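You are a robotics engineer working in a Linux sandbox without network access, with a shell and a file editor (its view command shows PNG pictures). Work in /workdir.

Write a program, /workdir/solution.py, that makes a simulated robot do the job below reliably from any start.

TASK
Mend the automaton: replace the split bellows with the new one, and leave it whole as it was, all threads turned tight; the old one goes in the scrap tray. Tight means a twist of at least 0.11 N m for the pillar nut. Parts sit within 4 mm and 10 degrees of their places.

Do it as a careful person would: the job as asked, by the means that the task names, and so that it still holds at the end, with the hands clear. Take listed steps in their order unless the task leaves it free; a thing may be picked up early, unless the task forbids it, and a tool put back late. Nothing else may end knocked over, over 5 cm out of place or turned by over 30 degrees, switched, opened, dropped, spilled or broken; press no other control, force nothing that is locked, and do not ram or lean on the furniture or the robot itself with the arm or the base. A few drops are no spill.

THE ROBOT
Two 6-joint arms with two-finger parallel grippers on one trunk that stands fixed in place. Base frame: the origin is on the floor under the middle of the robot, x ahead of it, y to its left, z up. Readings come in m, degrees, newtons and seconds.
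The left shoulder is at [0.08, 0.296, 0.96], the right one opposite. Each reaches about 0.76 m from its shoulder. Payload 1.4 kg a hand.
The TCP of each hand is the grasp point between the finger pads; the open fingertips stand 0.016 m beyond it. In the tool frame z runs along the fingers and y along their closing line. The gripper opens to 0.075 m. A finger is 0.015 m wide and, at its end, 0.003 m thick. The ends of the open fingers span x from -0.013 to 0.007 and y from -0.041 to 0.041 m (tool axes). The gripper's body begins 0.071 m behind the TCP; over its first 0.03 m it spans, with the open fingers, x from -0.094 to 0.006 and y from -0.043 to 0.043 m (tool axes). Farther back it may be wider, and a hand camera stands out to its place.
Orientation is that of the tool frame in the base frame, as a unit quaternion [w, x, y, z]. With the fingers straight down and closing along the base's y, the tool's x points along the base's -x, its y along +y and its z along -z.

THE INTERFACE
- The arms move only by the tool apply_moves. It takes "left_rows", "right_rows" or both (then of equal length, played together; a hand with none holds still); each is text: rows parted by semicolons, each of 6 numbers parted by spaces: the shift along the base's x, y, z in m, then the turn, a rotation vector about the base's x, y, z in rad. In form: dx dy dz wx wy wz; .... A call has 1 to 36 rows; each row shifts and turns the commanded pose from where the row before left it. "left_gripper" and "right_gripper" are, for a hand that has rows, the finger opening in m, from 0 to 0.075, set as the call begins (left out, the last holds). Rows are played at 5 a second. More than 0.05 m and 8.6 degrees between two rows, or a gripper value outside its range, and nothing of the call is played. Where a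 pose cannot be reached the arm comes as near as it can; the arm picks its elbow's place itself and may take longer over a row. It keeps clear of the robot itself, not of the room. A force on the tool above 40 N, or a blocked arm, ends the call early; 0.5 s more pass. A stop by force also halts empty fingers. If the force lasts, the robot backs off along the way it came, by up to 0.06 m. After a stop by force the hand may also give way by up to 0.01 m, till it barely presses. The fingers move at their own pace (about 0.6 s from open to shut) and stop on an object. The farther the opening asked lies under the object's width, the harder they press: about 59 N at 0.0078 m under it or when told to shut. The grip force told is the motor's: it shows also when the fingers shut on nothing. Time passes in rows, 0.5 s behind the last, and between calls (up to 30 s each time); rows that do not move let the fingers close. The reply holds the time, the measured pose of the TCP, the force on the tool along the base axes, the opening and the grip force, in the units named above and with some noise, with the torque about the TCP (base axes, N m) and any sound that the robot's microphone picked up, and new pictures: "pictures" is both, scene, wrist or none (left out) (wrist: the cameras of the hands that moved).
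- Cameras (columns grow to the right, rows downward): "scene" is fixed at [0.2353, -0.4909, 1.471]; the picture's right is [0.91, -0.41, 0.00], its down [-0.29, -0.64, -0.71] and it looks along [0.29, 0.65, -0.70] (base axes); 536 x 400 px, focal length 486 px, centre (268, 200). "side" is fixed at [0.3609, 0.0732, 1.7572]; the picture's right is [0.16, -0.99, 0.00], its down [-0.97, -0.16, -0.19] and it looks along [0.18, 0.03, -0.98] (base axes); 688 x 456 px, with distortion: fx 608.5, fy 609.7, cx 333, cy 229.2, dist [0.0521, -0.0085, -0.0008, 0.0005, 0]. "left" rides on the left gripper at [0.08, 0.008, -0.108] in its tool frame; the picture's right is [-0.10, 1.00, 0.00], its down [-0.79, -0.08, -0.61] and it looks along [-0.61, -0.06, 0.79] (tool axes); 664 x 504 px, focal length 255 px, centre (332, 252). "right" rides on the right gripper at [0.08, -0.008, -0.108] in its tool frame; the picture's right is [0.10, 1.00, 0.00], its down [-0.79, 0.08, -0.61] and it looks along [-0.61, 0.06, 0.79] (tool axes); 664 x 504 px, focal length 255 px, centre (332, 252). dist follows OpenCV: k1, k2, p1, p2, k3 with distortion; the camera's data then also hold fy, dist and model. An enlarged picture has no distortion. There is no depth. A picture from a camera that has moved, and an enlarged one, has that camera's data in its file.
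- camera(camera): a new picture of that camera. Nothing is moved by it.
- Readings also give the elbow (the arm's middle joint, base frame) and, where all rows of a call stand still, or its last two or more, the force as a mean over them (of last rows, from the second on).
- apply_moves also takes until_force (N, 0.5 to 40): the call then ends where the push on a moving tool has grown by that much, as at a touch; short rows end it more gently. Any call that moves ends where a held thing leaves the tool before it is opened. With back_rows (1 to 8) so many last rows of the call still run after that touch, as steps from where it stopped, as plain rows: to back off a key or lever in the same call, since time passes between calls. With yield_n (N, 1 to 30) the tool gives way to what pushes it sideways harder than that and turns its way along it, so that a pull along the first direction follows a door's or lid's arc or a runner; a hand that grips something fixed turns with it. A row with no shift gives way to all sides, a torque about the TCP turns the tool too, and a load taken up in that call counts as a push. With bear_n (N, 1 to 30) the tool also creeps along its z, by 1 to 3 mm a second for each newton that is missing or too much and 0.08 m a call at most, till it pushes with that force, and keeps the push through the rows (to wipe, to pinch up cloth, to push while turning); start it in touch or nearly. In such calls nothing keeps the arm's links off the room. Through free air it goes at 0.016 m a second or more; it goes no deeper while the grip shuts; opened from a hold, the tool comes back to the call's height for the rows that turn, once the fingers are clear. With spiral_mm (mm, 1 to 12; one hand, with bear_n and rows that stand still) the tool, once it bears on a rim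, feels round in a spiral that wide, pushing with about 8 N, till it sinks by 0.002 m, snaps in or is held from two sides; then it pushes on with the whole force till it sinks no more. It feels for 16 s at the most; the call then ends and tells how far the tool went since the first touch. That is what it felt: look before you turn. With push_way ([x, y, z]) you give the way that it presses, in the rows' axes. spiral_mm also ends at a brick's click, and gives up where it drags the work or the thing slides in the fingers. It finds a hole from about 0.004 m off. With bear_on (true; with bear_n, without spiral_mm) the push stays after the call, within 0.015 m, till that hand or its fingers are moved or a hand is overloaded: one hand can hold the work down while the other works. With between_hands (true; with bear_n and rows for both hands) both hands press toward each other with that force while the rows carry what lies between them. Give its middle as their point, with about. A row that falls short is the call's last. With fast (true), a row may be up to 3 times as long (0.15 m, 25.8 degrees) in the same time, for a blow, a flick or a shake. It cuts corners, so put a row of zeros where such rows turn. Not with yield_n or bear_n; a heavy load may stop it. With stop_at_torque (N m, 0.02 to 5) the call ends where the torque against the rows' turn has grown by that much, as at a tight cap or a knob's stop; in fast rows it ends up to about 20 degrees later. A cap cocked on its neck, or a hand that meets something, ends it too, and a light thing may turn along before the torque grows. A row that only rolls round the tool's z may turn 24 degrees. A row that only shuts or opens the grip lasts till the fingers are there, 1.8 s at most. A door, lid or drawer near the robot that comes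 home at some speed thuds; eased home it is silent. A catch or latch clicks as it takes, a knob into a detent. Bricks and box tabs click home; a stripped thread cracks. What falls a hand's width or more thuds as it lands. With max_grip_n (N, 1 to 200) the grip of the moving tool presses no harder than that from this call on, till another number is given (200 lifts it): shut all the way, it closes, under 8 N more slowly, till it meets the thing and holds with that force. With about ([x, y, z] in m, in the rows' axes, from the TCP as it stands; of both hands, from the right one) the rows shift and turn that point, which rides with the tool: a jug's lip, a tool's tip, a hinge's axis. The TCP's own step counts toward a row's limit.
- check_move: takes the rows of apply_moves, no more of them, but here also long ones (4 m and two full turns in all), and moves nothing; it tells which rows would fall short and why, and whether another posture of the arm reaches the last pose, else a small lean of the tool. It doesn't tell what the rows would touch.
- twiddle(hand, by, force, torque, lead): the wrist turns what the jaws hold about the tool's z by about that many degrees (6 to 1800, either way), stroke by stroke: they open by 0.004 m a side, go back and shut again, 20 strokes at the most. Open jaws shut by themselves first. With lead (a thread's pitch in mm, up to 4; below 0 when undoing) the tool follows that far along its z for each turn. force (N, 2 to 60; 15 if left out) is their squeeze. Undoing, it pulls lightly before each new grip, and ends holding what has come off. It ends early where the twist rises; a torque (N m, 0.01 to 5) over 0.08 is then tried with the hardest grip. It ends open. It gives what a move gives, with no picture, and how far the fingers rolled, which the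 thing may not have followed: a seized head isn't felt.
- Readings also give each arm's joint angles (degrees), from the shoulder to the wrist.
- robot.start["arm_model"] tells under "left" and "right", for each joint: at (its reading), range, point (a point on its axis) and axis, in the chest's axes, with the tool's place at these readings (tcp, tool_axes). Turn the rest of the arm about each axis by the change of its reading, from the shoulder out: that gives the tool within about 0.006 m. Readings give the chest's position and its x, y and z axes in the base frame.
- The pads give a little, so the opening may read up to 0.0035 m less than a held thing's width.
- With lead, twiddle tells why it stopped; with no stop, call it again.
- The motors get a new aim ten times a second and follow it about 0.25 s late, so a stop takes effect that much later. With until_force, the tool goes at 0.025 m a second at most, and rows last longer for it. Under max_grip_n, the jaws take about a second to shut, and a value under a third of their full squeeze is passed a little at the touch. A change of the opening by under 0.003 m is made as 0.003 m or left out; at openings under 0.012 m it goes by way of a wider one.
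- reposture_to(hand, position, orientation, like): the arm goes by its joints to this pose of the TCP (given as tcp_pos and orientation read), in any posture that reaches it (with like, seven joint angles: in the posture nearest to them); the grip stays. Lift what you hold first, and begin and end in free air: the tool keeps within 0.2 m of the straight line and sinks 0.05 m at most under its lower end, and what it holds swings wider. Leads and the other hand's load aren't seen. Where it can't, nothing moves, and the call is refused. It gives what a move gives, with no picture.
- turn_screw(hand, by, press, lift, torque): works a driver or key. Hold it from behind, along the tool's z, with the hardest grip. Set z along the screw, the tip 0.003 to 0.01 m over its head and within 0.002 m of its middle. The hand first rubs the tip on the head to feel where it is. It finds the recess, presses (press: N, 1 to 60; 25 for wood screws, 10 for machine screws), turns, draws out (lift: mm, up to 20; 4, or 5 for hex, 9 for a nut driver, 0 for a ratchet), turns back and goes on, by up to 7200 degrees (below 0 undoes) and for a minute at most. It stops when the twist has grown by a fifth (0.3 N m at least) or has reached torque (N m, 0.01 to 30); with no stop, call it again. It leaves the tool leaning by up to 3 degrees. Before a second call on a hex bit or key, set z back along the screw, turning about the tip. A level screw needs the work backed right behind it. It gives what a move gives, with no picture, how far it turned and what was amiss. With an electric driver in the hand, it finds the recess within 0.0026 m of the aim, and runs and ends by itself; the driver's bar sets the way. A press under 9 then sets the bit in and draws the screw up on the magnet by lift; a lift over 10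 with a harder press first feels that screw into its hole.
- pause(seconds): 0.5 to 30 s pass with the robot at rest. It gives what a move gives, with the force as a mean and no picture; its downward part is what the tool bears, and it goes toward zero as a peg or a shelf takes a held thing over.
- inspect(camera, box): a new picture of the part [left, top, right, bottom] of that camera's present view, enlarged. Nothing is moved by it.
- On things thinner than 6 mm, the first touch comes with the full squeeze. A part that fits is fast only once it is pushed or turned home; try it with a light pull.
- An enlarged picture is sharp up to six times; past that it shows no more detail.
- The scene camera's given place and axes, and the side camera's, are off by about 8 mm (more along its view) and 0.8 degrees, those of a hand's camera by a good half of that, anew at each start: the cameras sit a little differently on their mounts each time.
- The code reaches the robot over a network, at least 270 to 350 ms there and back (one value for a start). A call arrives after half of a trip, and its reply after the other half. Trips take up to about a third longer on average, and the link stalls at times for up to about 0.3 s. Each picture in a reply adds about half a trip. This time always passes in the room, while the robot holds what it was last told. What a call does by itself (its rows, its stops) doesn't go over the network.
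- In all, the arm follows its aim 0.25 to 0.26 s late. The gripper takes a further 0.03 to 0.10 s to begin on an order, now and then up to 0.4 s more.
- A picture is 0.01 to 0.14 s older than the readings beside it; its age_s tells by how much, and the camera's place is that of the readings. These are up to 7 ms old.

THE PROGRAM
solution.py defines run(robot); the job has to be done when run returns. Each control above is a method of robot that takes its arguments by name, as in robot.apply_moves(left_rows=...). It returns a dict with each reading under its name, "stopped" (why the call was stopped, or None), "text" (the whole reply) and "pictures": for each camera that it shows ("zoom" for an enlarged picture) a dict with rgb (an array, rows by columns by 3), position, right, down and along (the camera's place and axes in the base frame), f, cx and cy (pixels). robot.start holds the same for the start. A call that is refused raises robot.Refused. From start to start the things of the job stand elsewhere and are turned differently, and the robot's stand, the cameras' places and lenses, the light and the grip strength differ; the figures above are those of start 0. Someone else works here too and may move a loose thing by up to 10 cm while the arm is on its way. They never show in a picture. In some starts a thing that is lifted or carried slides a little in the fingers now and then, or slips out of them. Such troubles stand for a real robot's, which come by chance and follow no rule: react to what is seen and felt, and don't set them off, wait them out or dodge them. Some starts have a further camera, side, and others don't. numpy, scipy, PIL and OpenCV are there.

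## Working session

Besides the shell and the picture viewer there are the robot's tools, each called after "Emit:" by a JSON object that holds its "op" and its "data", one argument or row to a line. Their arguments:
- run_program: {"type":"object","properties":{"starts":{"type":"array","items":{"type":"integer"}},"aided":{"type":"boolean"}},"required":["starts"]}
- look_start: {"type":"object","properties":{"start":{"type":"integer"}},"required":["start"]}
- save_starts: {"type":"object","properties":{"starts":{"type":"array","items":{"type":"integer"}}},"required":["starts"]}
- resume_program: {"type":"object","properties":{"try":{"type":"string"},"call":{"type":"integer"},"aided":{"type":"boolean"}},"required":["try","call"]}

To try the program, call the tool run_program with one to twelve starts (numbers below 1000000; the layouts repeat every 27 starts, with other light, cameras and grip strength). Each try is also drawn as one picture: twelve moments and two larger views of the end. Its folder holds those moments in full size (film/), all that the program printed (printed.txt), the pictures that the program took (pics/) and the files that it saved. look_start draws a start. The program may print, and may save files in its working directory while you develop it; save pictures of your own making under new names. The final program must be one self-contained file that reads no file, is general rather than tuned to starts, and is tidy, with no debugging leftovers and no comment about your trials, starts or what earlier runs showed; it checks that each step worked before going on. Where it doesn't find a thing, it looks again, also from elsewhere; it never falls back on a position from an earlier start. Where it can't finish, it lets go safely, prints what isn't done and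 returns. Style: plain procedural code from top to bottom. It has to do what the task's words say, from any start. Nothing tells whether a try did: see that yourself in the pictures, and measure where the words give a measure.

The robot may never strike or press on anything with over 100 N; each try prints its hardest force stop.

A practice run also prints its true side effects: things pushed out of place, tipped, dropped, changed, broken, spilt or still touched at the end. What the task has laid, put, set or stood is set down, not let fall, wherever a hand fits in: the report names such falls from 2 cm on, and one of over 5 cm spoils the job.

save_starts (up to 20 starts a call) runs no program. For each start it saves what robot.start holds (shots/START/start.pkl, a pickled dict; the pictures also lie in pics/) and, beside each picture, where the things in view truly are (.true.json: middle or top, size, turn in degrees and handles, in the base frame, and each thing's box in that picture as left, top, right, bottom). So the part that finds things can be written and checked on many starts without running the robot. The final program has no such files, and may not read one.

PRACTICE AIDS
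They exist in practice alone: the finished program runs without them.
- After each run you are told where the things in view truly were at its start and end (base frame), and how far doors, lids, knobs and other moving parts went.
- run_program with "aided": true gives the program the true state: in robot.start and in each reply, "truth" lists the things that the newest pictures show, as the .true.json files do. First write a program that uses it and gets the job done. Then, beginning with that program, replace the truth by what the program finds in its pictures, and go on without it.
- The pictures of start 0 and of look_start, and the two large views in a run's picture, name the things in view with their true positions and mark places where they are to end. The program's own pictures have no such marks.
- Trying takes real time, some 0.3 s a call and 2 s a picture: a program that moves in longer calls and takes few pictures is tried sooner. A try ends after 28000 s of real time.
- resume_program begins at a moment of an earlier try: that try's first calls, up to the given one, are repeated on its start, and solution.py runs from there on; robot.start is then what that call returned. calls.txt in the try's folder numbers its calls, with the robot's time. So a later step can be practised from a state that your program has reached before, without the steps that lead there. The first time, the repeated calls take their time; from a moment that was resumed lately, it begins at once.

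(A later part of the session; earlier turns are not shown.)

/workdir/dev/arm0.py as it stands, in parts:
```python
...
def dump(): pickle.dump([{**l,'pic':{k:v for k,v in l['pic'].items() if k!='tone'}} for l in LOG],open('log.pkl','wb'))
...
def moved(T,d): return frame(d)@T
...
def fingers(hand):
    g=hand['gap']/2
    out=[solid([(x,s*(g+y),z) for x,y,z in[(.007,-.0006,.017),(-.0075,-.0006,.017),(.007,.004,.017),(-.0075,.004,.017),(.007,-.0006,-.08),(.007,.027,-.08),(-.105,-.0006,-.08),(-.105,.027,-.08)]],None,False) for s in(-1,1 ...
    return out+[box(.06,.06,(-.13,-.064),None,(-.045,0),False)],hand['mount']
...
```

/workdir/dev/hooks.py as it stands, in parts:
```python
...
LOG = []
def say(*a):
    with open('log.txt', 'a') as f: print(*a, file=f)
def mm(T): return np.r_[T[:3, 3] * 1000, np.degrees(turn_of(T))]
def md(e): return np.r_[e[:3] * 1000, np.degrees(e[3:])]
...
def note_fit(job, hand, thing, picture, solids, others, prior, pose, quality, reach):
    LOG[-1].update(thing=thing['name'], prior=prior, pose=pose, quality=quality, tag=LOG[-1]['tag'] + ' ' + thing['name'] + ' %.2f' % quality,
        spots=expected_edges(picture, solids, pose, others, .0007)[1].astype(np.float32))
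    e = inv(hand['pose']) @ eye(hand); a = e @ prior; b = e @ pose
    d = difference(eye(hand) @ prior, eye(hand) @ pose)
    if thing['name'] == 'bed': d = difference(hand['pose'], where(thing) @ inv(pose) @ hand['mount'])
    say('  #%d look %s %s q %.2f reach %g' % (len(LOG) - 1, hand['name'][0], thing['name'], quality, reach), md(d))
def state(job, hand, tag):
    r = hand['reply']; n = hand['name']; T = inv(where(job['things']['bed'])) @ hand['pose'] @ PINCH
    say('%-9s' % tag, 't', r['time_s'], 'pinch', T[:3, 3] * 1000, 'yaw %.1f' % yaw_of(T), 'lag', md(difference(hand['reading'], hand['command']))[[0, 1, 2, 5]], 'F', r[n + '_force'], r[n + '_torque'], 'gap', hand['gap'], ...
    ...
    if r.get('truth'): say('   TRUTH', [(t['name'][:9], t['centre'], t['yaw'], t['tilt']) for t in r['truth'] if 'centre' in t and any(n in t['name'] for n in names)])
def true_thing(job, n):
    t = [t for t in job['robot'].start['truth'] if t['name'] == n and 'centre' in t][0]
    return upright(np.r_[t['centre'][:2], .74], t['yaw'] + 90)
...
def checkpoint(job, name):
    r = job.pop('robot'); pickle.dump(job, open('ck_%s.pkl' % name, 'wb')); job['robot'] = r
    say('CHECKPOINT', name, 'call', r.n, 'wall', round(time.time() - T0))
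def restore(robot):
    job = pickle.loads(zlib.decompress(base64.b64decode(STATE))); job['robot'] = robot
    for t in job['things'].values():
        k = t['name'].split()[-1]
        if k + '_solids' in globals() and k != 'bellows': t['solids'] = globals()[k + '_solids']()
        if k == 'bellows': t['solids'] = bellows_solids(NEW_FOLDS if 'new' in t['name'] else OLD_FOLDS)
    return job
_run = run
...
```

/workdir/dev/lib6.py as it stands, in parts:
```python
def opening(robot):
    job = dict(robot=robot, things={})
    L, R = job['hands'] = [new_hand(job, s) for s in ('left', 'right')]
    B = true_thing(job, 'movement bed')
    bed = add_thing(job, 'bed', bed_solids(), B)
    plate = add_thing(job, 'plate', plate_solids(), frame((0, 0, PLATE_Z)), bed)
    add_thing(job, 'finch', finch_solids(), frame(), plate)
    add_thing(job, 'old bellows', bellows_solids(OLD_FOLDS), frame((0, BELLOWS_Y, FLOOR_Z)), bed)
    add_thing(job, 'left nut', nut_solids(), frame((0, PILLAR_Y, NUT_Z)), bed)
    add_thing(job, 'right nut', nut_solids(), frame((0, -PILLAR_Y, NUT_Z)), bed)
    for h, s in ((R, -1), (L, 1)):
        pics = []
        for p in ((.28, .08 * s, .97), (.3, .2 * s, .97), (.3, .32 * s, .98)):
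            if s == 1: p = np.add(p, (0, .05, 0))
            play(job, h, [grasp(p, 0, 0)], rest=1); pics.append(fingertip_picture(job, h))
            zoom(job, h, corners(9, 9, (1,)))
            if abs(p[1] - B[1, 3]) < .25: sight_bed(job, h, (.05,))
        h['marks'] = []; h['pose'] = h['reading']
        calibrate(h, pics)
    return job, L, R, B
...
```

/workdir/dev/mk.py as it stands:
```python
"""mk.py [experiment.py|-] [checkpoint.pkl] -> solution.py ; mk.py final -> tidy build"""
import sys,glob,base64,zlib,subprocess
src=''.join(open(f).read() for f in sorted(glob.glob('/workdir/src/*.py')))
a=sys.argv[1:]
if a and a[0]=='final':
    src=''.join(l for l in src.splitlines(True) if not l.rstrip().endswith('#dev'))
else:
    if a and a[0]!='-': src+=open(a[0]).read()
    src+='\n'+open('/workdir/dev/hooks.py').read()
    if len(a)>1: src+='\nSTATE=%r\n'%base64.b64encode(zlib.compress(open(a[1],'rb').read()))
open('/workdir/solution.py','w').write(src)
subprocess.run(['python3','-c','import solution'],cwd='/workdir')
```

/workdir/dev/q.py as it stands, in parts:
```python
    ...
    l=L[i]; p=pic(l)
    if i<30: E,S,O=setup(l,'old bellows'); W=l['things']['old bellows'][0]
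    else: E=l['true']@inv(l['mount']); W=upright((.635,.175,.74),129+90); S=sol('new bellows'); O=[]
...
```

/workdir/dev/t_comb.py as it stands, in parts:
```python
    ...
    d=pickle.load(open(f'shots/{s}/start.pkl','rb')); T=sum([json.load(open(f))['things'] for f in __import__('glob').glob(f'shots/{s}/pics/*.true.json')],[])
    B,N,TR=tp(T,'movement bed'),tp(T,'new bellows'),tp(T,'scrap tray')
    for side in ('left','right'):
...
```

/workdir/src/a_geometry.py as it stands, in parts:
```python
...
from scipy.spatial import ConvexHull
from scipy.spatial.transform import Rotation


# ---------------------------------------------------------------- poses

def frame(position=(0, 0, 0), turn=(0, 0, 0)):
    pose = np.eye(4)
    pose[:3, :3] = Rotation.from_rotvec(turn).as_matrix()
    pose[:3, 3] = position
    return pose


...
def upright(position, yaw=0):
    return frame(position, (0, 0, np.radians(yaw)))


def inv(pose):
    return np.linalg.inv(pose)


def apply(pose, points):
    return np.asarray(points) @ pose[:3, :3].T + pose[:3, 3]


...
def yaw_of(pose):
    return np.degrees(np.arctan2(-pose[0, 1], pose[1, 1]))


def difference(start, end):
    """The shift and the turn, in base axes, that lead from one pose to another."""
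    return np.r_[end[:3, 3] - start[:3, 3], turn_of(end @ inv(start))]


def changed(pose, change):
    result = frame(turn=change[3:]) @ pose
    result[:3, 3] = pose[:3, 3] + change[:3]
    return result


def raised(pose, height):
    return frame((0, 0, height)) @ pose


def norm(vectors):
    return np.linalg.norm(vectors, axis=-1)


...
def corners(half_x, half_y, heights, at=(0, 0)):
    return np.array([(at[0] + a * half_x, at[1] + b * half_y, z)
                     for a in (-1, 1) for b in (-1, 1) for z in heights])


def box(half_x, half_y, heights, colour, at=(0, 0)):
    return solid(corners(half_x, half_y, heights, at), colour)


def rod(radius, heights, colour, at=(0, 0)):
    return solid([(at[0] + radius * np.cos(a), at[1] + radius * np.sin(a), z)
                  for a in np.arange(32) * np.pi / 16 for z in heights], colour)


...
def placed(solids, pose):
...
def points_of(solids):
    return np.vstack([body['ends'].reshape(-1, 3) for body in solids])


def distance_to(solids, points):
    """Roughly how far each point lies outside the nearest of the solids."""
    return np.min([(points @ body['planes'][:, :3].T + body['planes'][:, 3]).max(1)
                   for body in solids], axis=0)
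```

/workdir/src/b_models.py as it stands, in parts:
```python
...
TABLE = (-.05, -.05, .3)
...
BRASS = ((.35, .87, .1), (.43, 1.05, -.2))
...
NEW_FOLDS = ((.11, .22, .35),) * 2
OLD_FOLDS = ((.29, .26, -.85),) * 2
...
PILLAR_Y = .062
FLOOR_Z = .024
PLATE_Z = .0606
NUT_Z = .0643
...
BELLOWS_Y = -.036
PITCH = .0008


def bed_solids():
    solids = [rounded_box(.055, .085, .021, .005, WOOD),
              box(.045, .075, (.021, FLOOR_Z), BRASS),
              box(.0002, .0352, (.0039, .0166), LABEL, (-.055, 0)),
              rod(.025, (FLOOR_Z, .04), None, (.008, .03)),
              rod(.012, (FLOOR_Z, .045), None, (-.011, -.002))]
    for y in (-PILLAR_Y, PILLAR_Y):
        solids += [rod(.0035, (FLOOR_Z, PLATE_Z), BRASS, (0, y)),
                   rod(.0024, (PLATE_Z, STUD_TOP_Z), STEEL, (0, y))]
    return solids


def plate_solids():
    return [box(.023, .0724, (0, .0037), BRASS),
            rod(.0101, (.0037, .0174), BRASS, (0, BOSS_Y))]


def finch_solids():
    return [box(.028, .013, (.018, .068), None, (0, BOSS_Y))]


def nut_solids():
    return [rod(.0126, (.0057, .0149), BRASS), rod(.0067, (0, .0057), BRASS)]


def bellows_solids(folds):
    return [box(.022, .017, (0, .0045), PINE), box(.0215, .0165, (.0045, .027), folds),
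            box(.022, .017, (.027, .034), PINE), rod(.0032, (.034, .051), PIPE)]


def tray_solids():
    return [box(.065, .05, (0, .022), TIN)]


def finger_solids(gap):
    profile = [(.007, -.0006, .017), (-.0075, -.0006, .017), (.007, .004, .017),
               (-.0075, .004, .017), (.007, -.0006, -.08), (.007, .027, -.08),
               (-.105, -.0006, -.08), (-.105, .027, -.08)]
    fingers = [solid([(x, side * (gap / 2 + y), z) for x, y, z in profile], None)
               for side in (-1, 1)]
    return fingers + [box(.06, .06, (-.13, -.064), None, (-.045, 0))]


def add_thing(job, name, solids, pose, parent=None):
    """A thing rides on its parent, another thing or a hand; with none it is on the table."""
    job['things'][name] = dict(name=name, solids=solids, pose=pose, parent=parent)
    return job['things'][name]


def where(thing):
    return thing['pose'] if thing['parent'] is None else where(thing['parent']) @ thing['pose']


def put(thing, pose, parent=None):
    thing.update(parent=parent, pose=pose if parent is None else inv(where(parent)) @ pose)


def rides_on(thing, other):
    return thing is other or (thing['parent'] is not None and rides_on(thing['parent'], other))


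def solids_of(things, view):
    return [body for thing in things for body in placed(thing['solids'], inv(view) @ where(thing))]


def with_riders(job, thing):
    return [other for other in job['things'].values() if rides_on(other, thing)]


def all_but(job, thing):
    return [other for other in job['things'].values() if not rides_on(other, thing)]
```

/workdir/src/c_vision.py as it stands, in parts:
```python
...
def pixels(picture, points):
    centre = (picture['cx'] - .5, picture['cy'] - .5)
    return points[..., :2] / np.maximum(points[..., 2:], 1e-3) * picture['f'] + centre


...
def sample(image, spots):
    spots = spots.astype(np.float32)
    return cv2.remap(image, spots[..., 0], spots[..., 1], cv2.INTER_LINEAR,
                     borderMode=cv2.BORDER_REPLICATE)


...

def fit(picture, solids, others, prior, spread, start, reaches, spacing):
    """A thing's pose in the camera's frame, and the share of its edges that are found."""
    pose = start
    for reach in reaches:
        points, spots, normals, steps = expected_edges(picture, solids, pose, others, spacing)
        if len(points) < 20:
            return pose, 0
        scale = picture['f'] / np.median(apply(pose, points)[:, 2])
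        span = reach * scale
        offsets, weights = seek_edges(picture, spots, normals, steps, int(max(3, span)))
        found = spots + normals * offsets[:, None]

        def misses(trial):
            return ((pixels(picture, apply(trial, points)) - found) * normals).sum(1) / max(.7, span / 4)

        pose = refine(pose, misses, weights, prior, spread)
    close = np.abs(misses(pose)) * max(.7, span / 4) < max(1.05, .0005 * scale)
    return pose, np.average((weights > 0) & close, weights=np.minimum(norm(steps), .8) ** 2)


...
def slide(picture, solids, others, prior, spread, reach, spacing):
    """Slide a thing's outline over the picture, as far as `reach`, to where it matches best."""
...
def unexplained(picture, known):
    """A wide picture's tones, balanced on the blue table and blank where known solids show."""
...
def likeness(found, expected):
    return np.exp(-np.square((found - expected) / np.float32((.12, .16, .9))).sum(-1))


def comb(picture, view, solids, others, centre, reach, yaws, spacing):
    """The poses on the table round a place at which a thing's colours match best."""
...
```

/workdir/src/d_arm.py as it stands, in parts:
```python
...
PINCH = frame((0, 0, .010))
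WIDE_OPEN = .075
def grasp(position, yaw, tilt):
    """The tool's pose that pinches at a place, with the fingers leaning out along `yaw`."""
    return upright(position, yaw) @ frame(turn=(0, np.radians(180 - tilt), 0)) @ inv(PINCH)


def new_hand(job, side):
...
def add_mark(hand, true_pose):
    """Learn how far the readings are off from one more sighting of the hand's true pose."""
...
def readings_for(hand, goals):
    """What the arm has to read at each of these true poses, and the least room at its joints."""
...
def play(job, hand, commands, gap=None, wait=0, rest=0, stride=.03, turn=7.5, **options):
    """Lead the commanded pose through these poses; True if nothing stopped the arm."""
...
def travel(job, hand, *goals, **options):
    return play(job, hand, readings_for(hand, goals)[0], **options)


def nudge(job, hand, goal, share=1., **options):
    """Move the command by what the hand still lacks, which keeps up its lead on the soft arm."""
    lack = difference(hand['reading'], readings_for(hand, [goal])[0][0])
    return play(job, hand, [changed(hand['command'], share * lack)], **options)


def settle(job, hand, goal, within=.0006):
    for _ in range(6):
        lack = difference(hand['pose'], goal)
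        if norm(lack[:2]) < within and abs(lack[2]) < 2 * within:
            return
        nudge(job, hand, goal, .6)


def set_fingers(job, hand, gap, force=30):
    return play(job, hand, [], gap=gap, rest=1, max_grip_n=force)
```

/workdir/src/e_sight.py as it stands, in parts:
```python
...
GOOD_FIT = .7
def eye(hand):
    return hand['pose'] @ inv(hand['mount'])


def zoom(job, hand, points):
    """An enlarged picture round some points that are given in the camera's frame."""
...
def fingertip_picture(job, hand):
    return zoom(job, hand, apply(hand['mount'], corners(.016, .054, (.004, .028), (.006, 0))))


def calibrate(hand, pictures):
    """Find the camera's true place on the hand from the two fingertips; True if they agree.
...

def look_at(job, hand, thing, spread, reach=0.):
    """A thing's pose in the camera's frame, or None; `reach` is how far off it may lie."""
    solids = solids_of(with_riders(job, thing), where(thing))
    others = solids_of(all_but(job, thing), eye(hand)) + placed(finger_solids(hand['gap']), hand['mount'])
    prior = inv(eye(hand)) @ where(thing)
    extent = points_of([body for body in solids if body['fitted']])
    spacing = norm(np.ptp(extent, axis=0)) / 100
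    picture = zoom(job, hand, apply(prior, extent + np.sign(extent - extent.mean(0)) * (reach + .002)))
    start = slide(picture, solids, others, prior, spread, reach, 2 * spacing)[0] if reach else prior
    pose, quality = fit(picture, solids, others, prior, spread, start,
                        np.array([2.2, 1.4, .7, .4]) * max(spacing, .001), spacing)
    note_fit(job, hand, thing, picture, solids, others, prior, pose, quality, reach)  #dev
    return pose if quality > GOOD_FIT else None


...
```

```bash
cd /workdir && python3 - <<'E'
s=open('src/a_geometry.py').read()
s=s.replace('''def norm(vectors):''','''def levelled(pose, pivot):
    """A pose turned upright about a point."""
    return frame(pivot, np.cross(pose[:3, 2], (0, 0, 1))) @ frame(-pivot) @ pose


def norm(vectors):''')
s=s.replace('''def distance_to(''','''def edge_points(solids, grid):
    ends = np.vstack([body['ends'] for body in solids])
    shares = np.linspace(0, 1, 25)[:, None, None]
    points = (ends[:, 0] + shares * (ends[:, 1] - ends[:, 0])).reshape(-1, 3)
    return points[np.unique(np.round(points / grid) @ (1, 1e4, 1e8), return_index=True)[1]]


def distance_to(''')
s=s.replace('''from scipy.spatial.transform import Rotation

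''','''from scipy.spatial.transform import Rotation


class Mishap(Exception):
    """A step did not go as it should."""

''')
open('src/a_geometry.py','w').write(s)

s=open('src/b_models.py').read()
s=s.replace("""PITCH = .0008
""","""PITCH = .0008
THREAD = .005

# How each kind of part is held, and how high over its seat it meets its guide.
NUT = dict(pinch=(0, 0, .012), width=.025, opening=.033, force=30, weight=0, entry=.0137,
           yaws=range(0, 360, 15), tilts=(15, 20, 25, 30))
PLATE = dict(pinch=(0, .05, .006), width=.046, opening=.062, force=200, weight=3, entry=.0174,
             yaws=(-90,), tilts=(28, 33, 38))
BELLOWS = dict(pinch=(0, 0, .0435), width=.0064, opening=.022, force=200, weight=0, entry=.007,
               yaws=range(0, 360, 15), tilts=(20, 25, 30, 35, 40, 45))
""")
s=s.replace("""              rod(.025, (FLOOR_Z, .04), None, (.008, .03)),
              rod(.012, (FLOOR_Z, .045), None, (-.011, -.002))]
""","""              box(.0255, .0205, (FLOOR_Z, .031), None, (0, BELLOWS_Y))]
    for radius, at in ((.025, (.008, .03)), (.012, (-.011, -.002))):
        solids += [rod(radius, (FLOOR_Z, .031), None, at), rod(.007, (.031, .045), None, at),
                   rod(.0025, (.045, .06), None, at)]
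""")
s=s.replace("rod(.0035, (FLOOR_Z, PLATE_Z)","rod(.0038, (FLOOR_Z, PLATE_Z)")
s=s.replace("""    return [rod(.0126, (.0057, .0149), BRASS), rod(.0067, (0, .0057), BRASS)]""","""    return [rod(.0126, (.0057, .0149), BRASS), rod(.0067, (0, .0057), BRASS)]""")
s=s.replace("""    return fingers + [box(.06, .06, (-.13, -.064), None, (-.045, 0))]
""","""    return fingers + [box(.06, .06, (-.13, -.064), None, (-.045, 0)),
                      box(.06, .035, (-.18, -.09), None, (.06, 0))]
""").replace("def finger_solids(gap):","def hand_solids(gap):\n    \"\"\"The two fingers, the gripper's body and the camera, in the tool's frame.\"\"\"")
s=s.replace('''def add_thing(job, name, solids, pose, parent=None):''','''def add_thing(job, name, solids, pose, parent=None, **traits):''')
s=s.replace("dict(name=name, solids=solids, pose=pose, parent=parent)","dict(name=name, solids=solids, pose=pose, parent=parent, **traits)")
open('src/b_models.py','w').write(s)

s=open('src/c_vision.py').read()
s=s.replace("def fit(picture, solids, others, prior, spread, start, reaches, spacing):","def fit(picture, solids, others, prior, spread, start, reaches, spacing, least=20):")
s=s.replace("        if len(points) < 20:\n            return pose, 0","        if len(points) < least:\n            return pose, 0")
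open('src/c_vision.py','w').write(s)

s=open('src/e_sight.py').read()
i=s.index('def look_at(')
s=s[:i]+'''def in_view(job, hand, things):
    """The solids of these things and of the hand itself, in the camera's frame."""
    return solids_of(things, eye(hand)) + placed(hand_solids(hand['gap']), hand['mount'])


def look_at(job, hand, thing, spread, reaches=(0,), least=80):
    """A thing's pose as seen now, or None.

    `spread` is how well its place and its turn are known, `reaches` how far off it
    is looked for, and `least` how many points of its edges have to be in view.
    """
    solids = solids_of(with_riders(job, thing), where(thing))
    others = in_view(job, hand, all_but(job, thing))
    prior = inv(eye(hand)) @ where(thing)
    spread = np.repeat(spread, 6 // len(spread))
    extent = points_of([body for body in solids if body['fitted']])
    spacing = norm(np.ptp(extent, axis=0)) / 100
    for reach in reaches:
        picture = zoom(job, hand, apply(prior, extent + np.sign(extent - extent.mean(0)) * (reach + .002)))
        start = slide(picture, solids, others, prior, spread, reach, 2 * spacing)[0] if reach else prior
        pose, quality = fit(picture, solids, others, prior, spread, start,
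                            np.array([2.2, 1.4, .7, .4]) * max(spacing, .001), spacing, least)
        note_fit(job, hand, thing, picture, solids, others, prior, pose, quality, reach)  #dev
        if quality > GOOD_FIT:
            return eye(hand) @ pose
    return None


def sight_bed(job, hand, reaches=(0, .015)):
    """Learn the hand's true pose from the bed, or the bed's new place if it was moved."""
    bed = job['things']['bed']
    seen = look_at(job, hand, bed, (.02, .1), reaches, 150)
    if seen is None:
        return False
    from_bed = inv(seen) @ hand['pose']
    surprise = np.abs(difference(hand['pose'], where(bed) @ from_bed))
    limit = .012 if len(hand['marks']) > 3 else .045
    if surprise[2] > limit:
        return False
    if norm(surprise[:2]) > limit or surprise[5] > 7 * limit:
        seen = levelled(seen, hand['pose'][:3, 3])
        put(bed, raised(seen, where(bed)[2, 3] - seen[2, 3]))
        say('BED MOVED', mm(where(bed)))  #dev
    add_mark(hand, where(bed) @ from_bed)
    return True


def sight_loose(job, hand, thing, reaches):
    """Learn where a thing stands on the table."""
    seen = look_at(job, hand, thing, (.01, .01, .006, .04, .04, .2), reaches)
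    if seen is not None:
        put(thing, levelled(seen, hand['pose'][:3, 3]))
    return seen is not None


def locate(job, hand, thing, reaches):
    if rides_on(thing, job['things']['bed']):
        if not sight_bed(job, hand, reaches):
            raise Mishap('the bed is not where it was')
    elif not sight_loose(job, hand, thing, reaches):
        raise Mishap(f"the {thing['name']} is not where it was")


def wide_picture(job, hand):
    return zoom(job, hand, corners(9, 9, (1,)))


def scan_table(job, hand):
    """Note which of the table's cells in view are bare."""
    picture = wide_picture(job, hand)
    image = unexplained(picture, in_view(job, hand, job['things'].values()))
    bare = likeness(sample(image, pixels(picture, apply(inv(eye(hand)), job['cells']))), TABLE)
    job['bare'] = np.where(np.isnan(bare), job['bare'], bare > .25)
    LOG[-1]['bare'] = job['bare']  #dev


'''
open('src/e_sight.py','w').write(s)
E
cat > src/f_moves.py <<'E'
# ---------------------------------------------------------------- finding a way

def clearance(solids, poses, things):
    """How near some solids come to these things when they are taken to these poses."""
    points = edge_points(solids_of(things, np.eye(4)), .002)
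    return min(distance_to(solids, apply(inv(pose), points)).min() for pose in poses)


def suits(job, hand, thing, pose):
    """Whether the open hand fits at a pose by this thing, and the arm reaches there and above it."""
    return (clearance(hand_solids(thing['opening']), [pose], all_but(job, thing)) > .001
            and readings_for(hand, [pose, raised(pose, .08)])[1] > 3)


def bearing(hand, pose):
    """The yaw at which the fingers point straight away from the shoulder."""
    way = pose[:3, 3] - hand['chest'] - hand['arm']['point'][0]
    return np.degrees(np.arctan2(way[1], way[0]))


def awkwardness(hand, pose):
    return abs((yaw_of(pose) - bearing(hand, pose) + 180) % 360 - 180)


def load_of(job, hand):
    return next((thing for thing in job['things'].values() if thing['parent'] is hand), None)


def holds(hand, thing):
    return -.004 < hand['gap'] - thing['width'] < .004


def check_hold(job, hand):
    thing = load_of(job, hand)
    if thing and not holds(hand, thing):
        raise Mishap(f"the {thing['name']} has slipped out of the fingers")


def carry(job, hand, *goals, **options):
    """Move through these poses; a heavy load keeps the lead that the command has on the arm."""
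    thing = load_of(job, hand)
    lead = difference(hand['reading'], hand['command']) * bool(thing and thing['weight'])
    commands = [changed(reading, lead) for reading in readings_for(hand, goals)[0]]
    free = play(job, hand, commands, **options)
    check_hold(job, hand)
    if not free and norm(difference(hand['pose'], goals[-1])[:3]) > .02:
        raise Mishap(f"the {hand['name']} arm was stopped on its way")


def go(job, hand, goal, **options):
    """Move to a pose, over whatever stands in the way and no higher than that takes."""
    load = with_riders(job, hand)
    solids = hand_solids(hand['gap']) + solids_of(load, hand['pose'])
    table = where(job['things']['bed'])[2, 3]
    for height in np.arange(.035, .17, .01):
        start, end = [raised(pose, max(0, table + height - apply(pose, points_of(solids))[:, 2].min()))
                      for pose in (hand['pose'], goal)]
        way = [changed(start, share * difference(start, end)) for share in np.linspace(0, 1, 25)]
        if clearance(solids, way, all_but(job, hand)) > .015:
            break
    carry(job, hand, start, *way[4::4], goal, stride=.015 if load else .03, rest=1, **options)


def park(job, hand):
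    go(job, hand, grasp((.3, np.sign(hand['arm']['point'][0][1]) * .33, 1.), 0, 10))


def lookouts(job, hand, centre):
    """Take the hand to one place after another from which it overlooks a part of the table."""
    for x, y, tilt in ((-.09, 0, 20), (-.04, .12, 20), (-.04, -.12, 20), (-.12, .06, 0),
                       (.03, 0, 30), (-.12, -.06, 0), (0, .2, 30), (0, -.2, 30)):
        pose = grasp(np.maximum(centre + (x, y, .22), (.28, -1, 0)), 0, tilt)
        if readings_for(hand, [pose])[1] > 3:
            go(job, hand, pose, gap=WIDE_OPEN)
            yield pose


def find(job, hand, thing, centre, reach, yaws):
    """Search the table round a place for a thing, from several sides."""
    bed = job['things']['bed']
    solids = solids_of(with_riders(job, thing), where(thing))
    spacing = norm(np.ptp(points_of(solids), axis=0)) / 25
    for _ in lookouts(job, hand, centre):
        if thing is not bed:
            sight_bed(job, hand, (0, .04))
        picture, before = wide_picture(job, hand), where(thing)
        for pose in comb(picture, eye(hand), solids, in_view(job, hand, all_but(job, thing)),
                         centre, reach, yaws, spacing):
            put(thing, pose)
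            seen = look_at(job, hand, thing, (.02, .1), (.015,))
            if seen is not None:
                put(thing, levelled(seen, hand['pose'][:3, 3]))
                say('FOUND', thing['name'], mm(where(thing)))  #dev
                return
        put(thing, before)
    raise Mishap(f"the {thing['name']} can't be found")


def bare_spots(job, thing):
    """Poses on the bare table for a thing, the roomy and near ones first."""
    cells, size = job['cells'], norm(job['cells'][0, 1] - job['cells'][0, 0])
    clear = distance_to(solids_of(all_but(job, thing), np.eye(4)), cells.reshape(-1, 3) + (0, 0, .003))
    bare = cv2.medianBlur(job['bare'].astype(np.uint8), 3) & (clear.reshape(cells.shape[:2]) > 0)
    room = cv2.distanceTransform(np.pad(bare[1:-1, 1:-1], 1), cv2.DIST_L2, 5) * size
    rim, places, spots = edge_points(thing['solids'], .01), cells[::4, ::4].reshape(-1, 3), []
    for yaw in (0, -30, 30, -60, 60):
        pose = upright((0, 0, 0), yaw_of(where(thing)) + yaw)
        margins = sample(room, (apply(pose, rim)[:, None] + places - cells[0, 0])[..., :2] / size).min(0)
        costs = norm(places - where(thing)[:3, 3]) - 5 * np.minimum(margins, .04) + .001 * abs(yaw)
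        spots += [(cost, frame(place) @ pose)
                  for cost, place, margin in zip(costs, places, margins) if margin > .02]
    return [pose for _, pose in sorted(spots, key=lambda spot: spot[0])]


# ---------------------------------------------------------------- taking and placing

def choose_hold(job, hand, thing, goals):
    """The hand's pose on a thing that suits its present place and one of its goals, if any."""
    options = []
    for tilt in thing['tilts']:
        for yaw in thing['yaws']:
            hold = grasp(thing['pinch'], yaw, tilt)
            ends = [goal @ hold for goal in goals or [where(thing)]]
            for end in sorted(ends, key=lambda pose: awkwardness(hand, pose))[:3]:
                poses = (where(thing) @ hold, end)
                options.append((max(awkwardness(hand, pose) for pose in poses) + 3 * tilt, hold, poses))
    for _, hold, poses in sorted(options, key=lambda option: option[0])[:200]:
        if all(suits(job, hand, thing, pose) for pose in poses):
            return hold
    raise Mishap(f"the hand can't get at the {thing['name']}")


def choose_goal(job, hand, thing, goals):
    for goal in goals[:300]:
        if suits(job, hand, thing, goal @ inv(thing['pose'])):
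            return goal
    raise Mishap(f"the hand can't reach a place for the {thing['name']}")


def handiest(hand, thing, goals):
    return sorted(goals, key=lambda goal: awkwardness(hand, goal @ inv(thing['pose'])))


def reach_round(job, hand, thing, hold):
    """Bring the open fingers round a thing, looking again at each stage of the way."""
    go(job, hand, raised(where(thing) @ hold, .08), gap=thing['opening'])
    if not rides_on(thing, job['things']['bed']):
        sight_bed(job, hand, (0,))
    locate(job, hand, thing, (0, .015, .04))
    above = where(thing) @ hold
    carry(job, hand, raised(above, .07), raised(above, .025), stride=.015, rest=1)
    locate(job, hand, thing, (0, .015))
    settle(job, hand, raised(where(thing) @ hold, .02), .001)
    nudge(job, hand, where(thing) @ hold, stride=.007)
    locate(job, hand, thing, (0, .008))
    settle(job, hand, where(thing) @ hold)
    state(job, hand, 'round', thing)  #dev


def sink(job, hand, goal, steer=.4, lead=None):
    """Lower the hand toward a pose till it bears on something; gives the lead it had in free air."""
    if lead is None:
        lead = hand['command'][2, 3] - hand['reading'][2, 3]
    while (hand['command'][2, 3] - hand['reading'][2, 3] > lead - .005
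           and hand['pose'][2, 3] > goal[2, 3] - .012):
        change = steer * difference(hand['pose'], goal)
        change[2] = -.002
        free = play(job, hand, [changed(hand['command'], change)])
        state(job, hand, 'sink')  #dev
        check_hold(job, hand)
        if not free:
            break
    return lead


def take_hold(job, hand, thing):
    if not holds(hand, thing):
        raise Mishap(f"the fingers have missed the {thing['name']}")
    put(thing, where(thing), hand)
    thing['pose'][1, 3] -= apply(thing['pose'], thing['pinch'])[1]


def lift(job, hand, thing):
    start = hand['pose']
    for height in (.008, .016, .024, .032):
        nudge(job, hand, raised(start, height), stride=.004, rest=2)
        state(job, hand, 'lift')  #dev
        check_hold(job, hand)
        if hand['force'][2] < -5 - thing['weight']:
            travel(job, hand, start, stride=.004)
            set_fingers(job, hand, thing['opening'])
            put(thing, where(thing), job['things']['bed'])
            raise Mishap(f"the {thing['name']} is stuck")


def pick(job, hand, thing, goals=()):
    hold = choose_hold(job, hand, thing, goals)
    reach_round(job, hand, thing, hold)
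    if thing['parent'] is None and thing['pinch'][2] < .008:
        sink(job, hand, where(thing) @ hold)
    set_fingers(job, hand, 0, thing['force'])
    state(job, hand, 'closed', thing)  #dev
    take_hold(job, hand, thing)
    lift(job, hand, thing)


def sight_load(job, hand, thing):
    """Learn how a thing lies in the fingers now."""
    seen = look_at(job, hand, thing, (.001, .03))
    if seen is None:
        seen = look_at(job, hand, thing, (.004, .15), (.004, .012))
    if seen is not None:
        put(thing, seen, hand)
    tr(job, hand, thing)  #dev


def release(job, hand, thing, parent=None):
    """Take the strain out of the arm, then open the fingers."""
    play(job, hand, [raised(hand['reading'], -.001)], stride=.004)
    put(thing, where(thing), parent)
    set_fingers(job, hand, thing['opening'])
    state(job, hand, 'open', thing)  #dev


def draw_back(job, hand, height=.03):
    carry(job, hand, raised(hand['pose'], height), stride=.01, rest=1)


def set_down(job, hand, thing, goal):
    """Stand a thing on the table or in the tray, and see that it stands."""
    sight_load(job, hand, thing)
    pose = goal @ inv(thing['pose'])
    carry(job, hand, raised(pose, .012), stride=.008)
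    sink(job, hand, pose)
    release(job, hand, thing)
    put(thing, levelled(where(thing), hand['pose'][:3, 3]))
    draw_back(job, hand)
    locate(job, hand, thing, (0, .015))


def wiggle(job, hand, radius):
    """Lead the hand round a small circle, so that what it bears on can find its way in."""
    middle = hand['command']
    ring = [changed(middle, np.r_[np.cos(a), np.sin(a), 0, 0, 0, 8 * np.sin(2 * a)] * radius)
            for a in np.arange(13) * np.pi / 6]
    play(job, hand, ring + [middle])
    state(job, hand, 'wiggle')  #dev
    check_hold(job, hand)


def seat(job, hand, thing, seats, proud=0.):
    """Lower a held thing over its guide into one of its seats on the bed, and let go of it."""
    bed = job['things']['bed']
    goals = handiest(hand, thing, [where(bed) @ pose for pose in seats])
    home = inv(where(bed)) @ choose_goal(job, hand, thing, goals)

    def over(height):
        return raised(where(bed) @ home, height) @ inv(thing['pose'])

    go(job, hand, over(thing['entry'] + .03))
    locate(job, hand, bed, (0, .015, .04))
    sight_load(job, hand, thing)
    carry(job, hand, over(thing['entry'] + .025), over(thing['entry'] + .01), stride=.008)
    locate(job, hand, bed, (0, .015))
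    sight_load(job, hand, thing)
    for height in np.linspace(.006, .002, 7):
        nudge(job, hand, over(thing['entry'] + height), .7)
        check_hold(job, hand)
        locate(job, hand, bed, (0, .015))
        miss = difference(where(thing), where(bed) @ home)
        state(job, hand, 'aim', thing)  #dev
        if norm(miss[:2]) + .05 * abs(miss[5]) < .0008:
            break
    lead = sink(job, hand, over(proud))
    for radius in (.002, .003, .004, .005, None):
        if hand['pose'][2, 3] < over(proud + .003)[2, 3]:
            break
        if radius is None:
            nudge(job, hand, over(thing['entry'] + .025), stride=.004)
            raise Mishap(f"the {thing['name']} won't go into its place")
        wiggle(job, hand, radius)
        sink(job, hand, over(proud), 0, lead)
    release(job, hand, thing, bed)
    thing['pose'] = raised(home, proud)


def check_seat(job, hand, thing):
    """See from above that a thing lies in its seat."""
    draw_back(job, hand)
    locate(job, hand, job['things']['bed'], (0, .015))
    seen = look_at(job, hand, thing, (.003, .1), (0, .008))
    tr(job, hand, thing)  #dev
    if seen is None:
        raise Mishap(f"the {thing['name']} isn't seen in its place")
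    miss = difference(where(thing), seen)
    if norm(miss[:3]) > .003 or norm(miss[3:]) > np.radians(5):
        put(thing, seen)
        raise Mishap(f"the {thing['name']} doesn't lie right")


# ---------------------------------------------------------------- the nuts

def plan_strokes(job, hand, nut):
    """The tilt and the two end yaws of the widest strokes that the hand can make at a nut."""
    yaws = bearing(hand, where(nut)) - yaw_of(where(nut)) + np.arange(-60, 61, 10)
    best = (None, 0, 0)
    for tilt in NUT['tilts']:
        first = None
        for yaw in yaws:
            if not suits(job, hand, nut, where(nut) @ grasp(nut['pinch'], yaw, tilt)):
                first = None
            elif first is None:
                first = yaw
            elif yaw - first > best[2] - best[1] + 1:
                best = (tilt, first, yaw)
        if best[2] - best[1] > 85:
            break
    say('PLAN', best)  #dev
    if best[2] - best[1] < 35:
        raise Mishap(f"the hand can't turn the {nut['name']}")
    nut.update(tilts=best[:1], ends=best[1:])


def on_nut(nut, yaw):
    return grasp(nut['pinch'], yaw, nut['tilts'][0])


def swing(job, hand, nut, start, end, gap, force=30, **options):
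    """Shut or open the fingers, then swing the hand round the nut's axis."""
    yaws = np.linspace(start, end, int(abs(end - start) / 20.5) + 2)[1:]
    return travel(job, hand, *[where(nut) @ on_nut(nut, yaw) for yaw in yaws], gap=gap,
                  wait=2 if gap else 4, max_grip_n=force, fast=True, turn=25, **options)


def set_rise(nut, rise):
    nut['pose'] = raised(nut['home'], np.clip(rise, 0, THREAD))


def measure_rise(job, hand, nut):
    """How far a nut stands above the plate, as seen between the open fingers."""
    locate(job, hand, nut, (0, .008))
    seen = look_at(job, hand, nut, (.0004, .0004, .003, .01, .01, .01), (0, .003))
    rise = (where(nut) if seen is None else seen)[2, 3] - (where(nut['parent']) @ nut['home'])[2, 3]
    say('  rise %.2f (thought %.2f)' % (rise * 1000, (nut['pose'][2, 3] - NUT_Z) * 1000))  #dev
    tr(job, hand, nut)  #dev
    set_rise(nut, rise)
    return rise


def begin_strokes(job, hand, nut, start, end):
    """Learn the hand's true pose along the stroke, then set the fingers round the nut."""
    go(job, hand, raised(where(nut) @ on_nut(nut, end), .08), gap=nut['opening'])
    locate(job, hand, nut, (0, .015, .04))
    for yaw in (end, (start + end) / 2):
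        carry(job, hand, raised(where(nut) @ on_nut(nut, yaw), .03), rest=1)
        sight_bed(job, hand)
    reach_round(job, hand, nut, on_nut(nut, start))
    for a, b in ((start, end), (end, start)):
        swing(job, hand, nut, a, b, nut['opening'], rest=1)
        sight_bed(job, hand)


def unscrew(job, hand, nut):
    """Turn a nut off its thread and lift it from the stud."""
    plan_strokes(job, hand, nut)
    start, end = nut['ends']
    step = (end - start) / 360 * PITCH
    begin_strokes(job, hand, nut, start, end)
    for _ in range(8):
        rise = measure_rise(job, hand, nut)
        lack = THREAD + 1.2 * PITCH - min(rise, THREAD)
        for left in range(int(min(lack, 3 * PITCH) / step), -1, -1):
            if not swing(job, hand, nut, start, end, 0) or not holds(hand, nut):
                raise Mishap(f"the {nut['name']} can't be turned")
            rise += step
            set_rise(nut, rise)
            if lack < 3 * PITCH and not left:
                take_hold(job, hand, nut)
                return lift(job, hand, nut)
            swing(job, hand, nut, end, start, nut['opening'])
    raise Mishap(f"the {nut['name']} doesn't come off")


def run_down(job, hand, nut):
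    """Turn a nut down its thread till it meets the plate."""
    end, start = nut['ends']
    step = (start - end) / 360 * PITCH
    rise = measure_rise(job, hand, nut)
    for _ in range(8):
        for _ in range(int(3 * PITCH / step)):
            set_rise(nut, rise - .001)
            free = swing(job, hand, nut, start, end, 0, 20, stop_at_torque=.15)
            state(job, hand, 'cw', nut)  #dev
            rise -= step
            swing(job, hand, nut, yaw_of(inv(where(nut)) @ hand['pose']), start, nut['opening'])
            if not free:
                break
        set_rise(nut, rise)
        rise = measure_rise(job, hand, nut)
        if not free and rise < .0015:
            return set_rise(nut, 0)
    raise Mishap(f"the {nut['name']} doesn't run down its thread")


def tighten(job, hand, nut):
    """Turn a nut on in small steps till the twist is well over what counts as tight."""
    end, start = nut['ends']
    for _ in range(5):
        set_fingers(job, hand, 0)
        twists = [0]
        for yaw in np.arange(start, end, -3)[1:]:
            travel(job, hand, where(nut) @ on_nut(nut, yaw), rest=2)
            state(job, hand, 'tight', nut)  #dev
            twists.append(hand['torque'][2])
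            if holds(hand, nut) and min(twists[-2:]) > .25:
                set_fingers(job, hand, nut['opening'])
                return
        swing(job, hand, nut, yaw, start, nut['opening'])
    raise Mishap(f"the {nut['name']} doesn't get tight")


E
cat > src/g_job.py <<'E'
# ---------------------------------------------------------------- the job

BENCH = np.array([.46, .05, .74])  # the part of the bench before the robot, where the search begins
ANY_YAW = range(0, 360, 15)


def new_job(robot):
    job = dict(robot=robot, things={})
    job['hands'] = [new_hand(job, side) for side in ('left', 'right')]
    bed = add_thing(job, 'bed', bed_solids(), frame(BENCH), yaws=range(-30, 31, 6))
    for name, solids, kind, place in (
            ('plate', plate_solids(), PLATE, (0, 0, PLATE_Z)),
            ('old bellows', bellows_solids(OLD_FOLDS), BELLOWS, (0, BELLOWS_Y, FLOOR_Z)),
            ('left nut', nut_solids(), NUT, (0, PILLAR_Y, NUT_Z)),
            ('right nut', nut_solids(), NUT, (0, -PILLAR_Y, NUT_Z))):
        add_thing(job, name, solids, frame(place), bed, home=frame(place), **kind)
    add_thing(job, 'finch', finch_solids(), frame(), job['things']['plate'])
    return job


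def calibrate_camera(job, hand):
    """Picture the fingertips before several grounds, on the way out to the side."""
    side, pictures = np.sign(hand['arm']['point'][0][1]), []
    for y, tilt in ((.13, 0), (.22, 0), (.33, 0), (.33, 15), (.22, 15), (.38, -8)):
        travel(job, hand, grasp((.3, side * y, .98), 0, tilt), gap=WIDE_OPEN, rest=1)
        pictures.append(fingertip_picture(job, hand))
        if len(pictures) >= 3 and calibrate(hand, pictures):
            return
    raise Mishap(f"the {hand['name']} camera doesn't show the fingertips")


def survey(job):
    left, right = job['hands']
    bed = job['things']['bed']
    calibrate_camera(job, right)
    calibrate_camera(job, left)
    find(job, left, bed, BENCH, .2, range(-30, 31, 6))
    sight_bed(job, left)
    middle = where(bed)[:3, 3]
    x, y = np.meshgrid(np.arange(.25, middle[0] + .15, .005), middle[1] + np.arange(-.25, .35, .005))
    job.update(cells=np.dstack([x, y, 0 * x + middle[2]]), bare=np.zeros(x.shape, bool))
    for _, _ in zip(range(4), lookouts(job, left, middle + (0, .05, 0))):
        if sight_bed(job, left, (0, .04)):
            scan_table(job, left)
    new = add_thing(job, 'new bellows', bellows_solids(NEW_FOLDS), frame(),
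                    home=job['things']['old bellows']['home'], **BELLOWS)
    find(job, left, new, middle + (0, .05, 0), .3, range(0, 180, 15))


def look_again(job, hand, thing):
    """After a mishap: lift the hand clear and find out where the thing and the bed are."""
    bed = job['things']['bed']
    if thing['parent'] is hand and not holds(hand, thing):
        put(thing, upright(np.r_[where(thing)[:2, 3], where(bed)[2, 3]], yaw_of(where(thing))))
    if thing['parent'] is not hand:
        set_fingers(job, hand, thing['opening'])
    draw_back(job, hand, .05)
    if not sight_bed(job, hand, (0, .04)):
        find(job, hand, bed, where(bed)[:3, 3], .2, yaw_of(where(bed)) + np.arange(-30, 31, 6))
    if thing['parent'] is None and not sight_loose(job, hand, thing, (0, .02)):
        find(job, hand, thing, np.r_[where(thing)[:2, 3], where(bed)[2, 3]], .2, ANY_YAW)


def lay_aside(job, hand, thing):
    """Take a nut or the plate off the automaton and stand it on the bare table."""
    if thing['parent'] is None:
        return
    if thing['parent'] is not hand:
        (pick if thing['name'] == 'plate' else unscrew)(job, hand, thing)
    goal = choose_goal(job, hand, thing, bare_spots(job, thing))
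    for _ in range(3):
        say('SPOT', mm(inv(where(job['things']['bed'])) @ goal))  #dev
        go(job, hand, raised(goal, .04) @ inv(thing['pose']))
        sight_bed(job, hand, (0,))
        scan_table(job, hand)
        spots = bare_spots(job, thing)
        if any(norm(spot[:3, 3] - goal[:3, 3]) < .001 for spot in spots):
            return set_down(job, hand, thing, goal)
        goal = choose_goal(job, hand, thing, spots)
    raise Mishap(f"there is no room for the {thing['name']}")


def scrap(job, hand, thing):
    """Put the old bellows in the tray."""
    middle = where(job['things']['bed'])[:3, 3]
    tray = job['things'].get('tray') or add_thing(job, 'tray', tray_solids(), frame())
    if thing['parent'] is not hand:
        for _ in lookouts(job, hand, middle - (0, .05, 0)):
            if sight_bed(job, hand, (.02, .05)):
                break
        find(job, hand, tray, middle - (0, .27, 0), .2, range(0, 180, 10))
        pick(job, hand, thing, [where(tray) @ upright((0, 0, .004), yaw) for yaw in ANY_YAW])
    goals = [where(tray) @ upright((0, 0, .004), yaw) for yaw in ANY_YAW]
    inside = inv(where(tray)) @ choose_goal(job, hand, thing, handiest(hand, thing, goals))
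    go(job, hand, raised(where(tray) @ inside, .045) @ inv(thing['pose']))
    if not sight_loose(job, hand, tray, (0, .02, .05)):
        find(job, hand, tray, where(tray)[:3, 3], .2, range(0, 180, 10))
    go(job, hand, raised(where(tray) @ inside, .04) @ inv(thing['pose']))
    set_down(job, hand, thing, where(tray) @ inside)
    if (np.abs(inv(where(tray)) @ where(thing))[:2, 3] > (.045, .03)).any():
        raise Mishap('the old bellows is not in the tray')


def put_in(job, hand, thing):
    """Put the new bellows or the plate in its place."""
    seats = [thing['home'] @ upright((0, 0, 0), yaw) for yaw in ((0,) if thing['name'] == 'plate' else (0, 180))]
    if thing['parent'] is not hand:
        pick(job, hand, thing, [where(job['things']['bed']) @ pose for pose in seats])
    seat(job, hand, thing, seats)
    check_seat(job, hand, thing)


def screw_on(job, hand, nut):
    """Set a nut on its stud, run it down and tighten it."""
    if nut['parent'] is None:
        pick(job, hand, nut)
    if nut['parent'] is hand:
        seat(job, hand, nut, [nut['home'] @ upright((0, 0, 0), yaw) for yaw in ANY_YAW], THREAD)
        set_rise(nut, THREAD)
        draw_back(job, hand)
    begin_strokes(job, hand, nut, *nut['ends'][::-1])
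    run_down(job, hand, nut)
    tighten(job, hand, nut)
    check_seat(job, hand, nut)


def persist(job, hand, step, thing):
    """Do a step, and after a mishap look again and take it up from where things are."""
    for attempts_left in range(4, -1, -1):
        try:
            job['tag'] = step.__name__  #dev
            say('=====', step.__name__, thing['name'], hand['reply']['time_s'])  #dev
            return step(job, hand, thing)
        except Mishap as mishap:
            say('MISHAP', mishap)  #dev
            tr(job, hand, thing)  #dev
            if not attempts_left:
                raise
            print(f'Trying again: {mishap}.')
            look_again(job, hand, thing)


def clear_hand(job, hand):
    """Stand what the hand still holds on the table, and take the hand away."""
    thing = load_of(job, hand)
    try:
        if thing and holds(hand, thing):
            lay_aside(job, hand, thing)
    except Mishap as mishap:
        print(f'While letting go: {mishap}.')
    if thing and thing['parent'] is hand:
        put(thing, where(thing))
    try:
        park(job, hand)
    except Mishap as mishap:
        print(f'While drawing back: {mishap}.')


STEPS = (('left', lay_aside, 'left nut', 'take off the left nut'),
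         ('left', lay_aside, 'right nut', 'take off the right nut'),
         ('left', lay_aside, 'plate', 'lift off the top plate'),
         ('right', scrap, 'old bellows', 'put the split bellows in the tray'),
         ('left', put_in, 'new bellows', 'put in the new bellows'),
         ('left', put_in, 'plate', 'put back the top plate'),
         ('left', screw_on, 'left nut', 'screw on the left nut'),
         ('left', screw_on, 'right nut', 'screw on the right nut'))


def run(robot):
    job = restore(robot) if 'STATE' in globals() else new_job(robot)  #dev
    if 'STATE' not in globals():  #dev
        survey(job)  #dev
    hands = {hand['name']: hand for hand in job['hands']}
    hand = hands[job.get('last', 'left')]
    try:
        for number, (side, step, name, _) in enumerate(STEPS):
            if number < job.get('done', 0):  #dev
                continue  #dev
            job.update(done=number, last=hand['name']); checkpoint(job, str(number))  #dev
            if hand is not hands[side]:
                park(job, hand)
                hand = hands[side]
            persist(job, hand, step, job['things'][name])
    except (Mishap, robot.Refused) as mishap:
        say('GAVE UP', mishap)  #dev
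        print(f'Stopped: {mishap}. Not done: ' + '; '.join(step[3] for step in STEPS[number:]) + '.')
    clear_hand(job, hand)
E
python3 - <<'E'
s=open('/workdir/dev/hooks.py').read()
i=s.index('def state('); j=s.index('def true_thing(')
s=s[:i]+'''def state(job, hand, tag, thing=None):
    r = hand['reply']; n = hand['name']; B = inv(where(job['things']['bed'])); T = B @ hand['pose'] @ PINCH
    thing = thing or load_of(job, hand)
    say(' %-6s' % tag, 't', r['time_s'], 'pinch', (T[:3, 3] * 1000).round(1), 'yaw %.0f' % yaw_of(T), 'lag', md(difference(hand['reading'], hand['command']))[:3].round(1), 'F', r[n + '_force'], 'Tz', r[n + '_torque'][2], 'gap', hand['gap'],
        ('thing %s' % mm(B @ where(thing)).round(1)) if thing else '', [l for l in r['text'].split('\\n') if 'sound' in l or 'heard' in l] or '')
TRUE = {'left nut': 'pillar nut', 'right nut': 'pillar nut', 'plate': 'top plate', 'old bellows': 'split bellows', 'new bellows': 'new bellows', 'bed': 'movement bed'}
def tr(job, hand, thing):
    T = LOG[-1]['truth'] if LOG else None
    if T: say('    TR', [(t['name'][:9], t['centre'], t['yaw'], t['tilt']) for t in T if 'centre' in t and t['name'] in (TRUE.get(thing['name']), 'movement bed')])
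'''+s[j:]
s=s.replace("""    e = inv(hand['pose']) @ eye(hand); a = e @ prior; b = e @ pose
""","")
s=s.replace("""        if k + '_solids' in globals() and k != 'bellows': t['solids'] = globals()[k + '_solids']()
""","""        if k + '_solids' in globals() and k != 'bellows': t['solids'] = globals()[k + '_solids']()
        if k.upper() in ('NUT', 'PLATE', 'BELLOWS'): t.update({a: b for a, b in globals()[k.upper()].items() if a != 'tilts' or 'ends' not in t})
""")
s=s.replace("'q %.2f reach %g' %","'q %.2f reach %g' %").replace("quality, reach), md(d))","quality, reach), md(d).round(1))")
s=s.replace("    say('CHECKPOINT', name, 'call', r.n, 'wall', round(time.time() - T0))","    say('CHECKPOINT', name, 'call', r.n, 'wall', round(time.time() - T0)); pickle.dump(LOG, open('log.pkl', 'wb'))")
s=s.replace("[1, 97]","[1, 93]")
open('/workdir/dev/hooks.py','w').write(s)
E
python3 dev/mk.py - && echo ok
```

```text
ok
```

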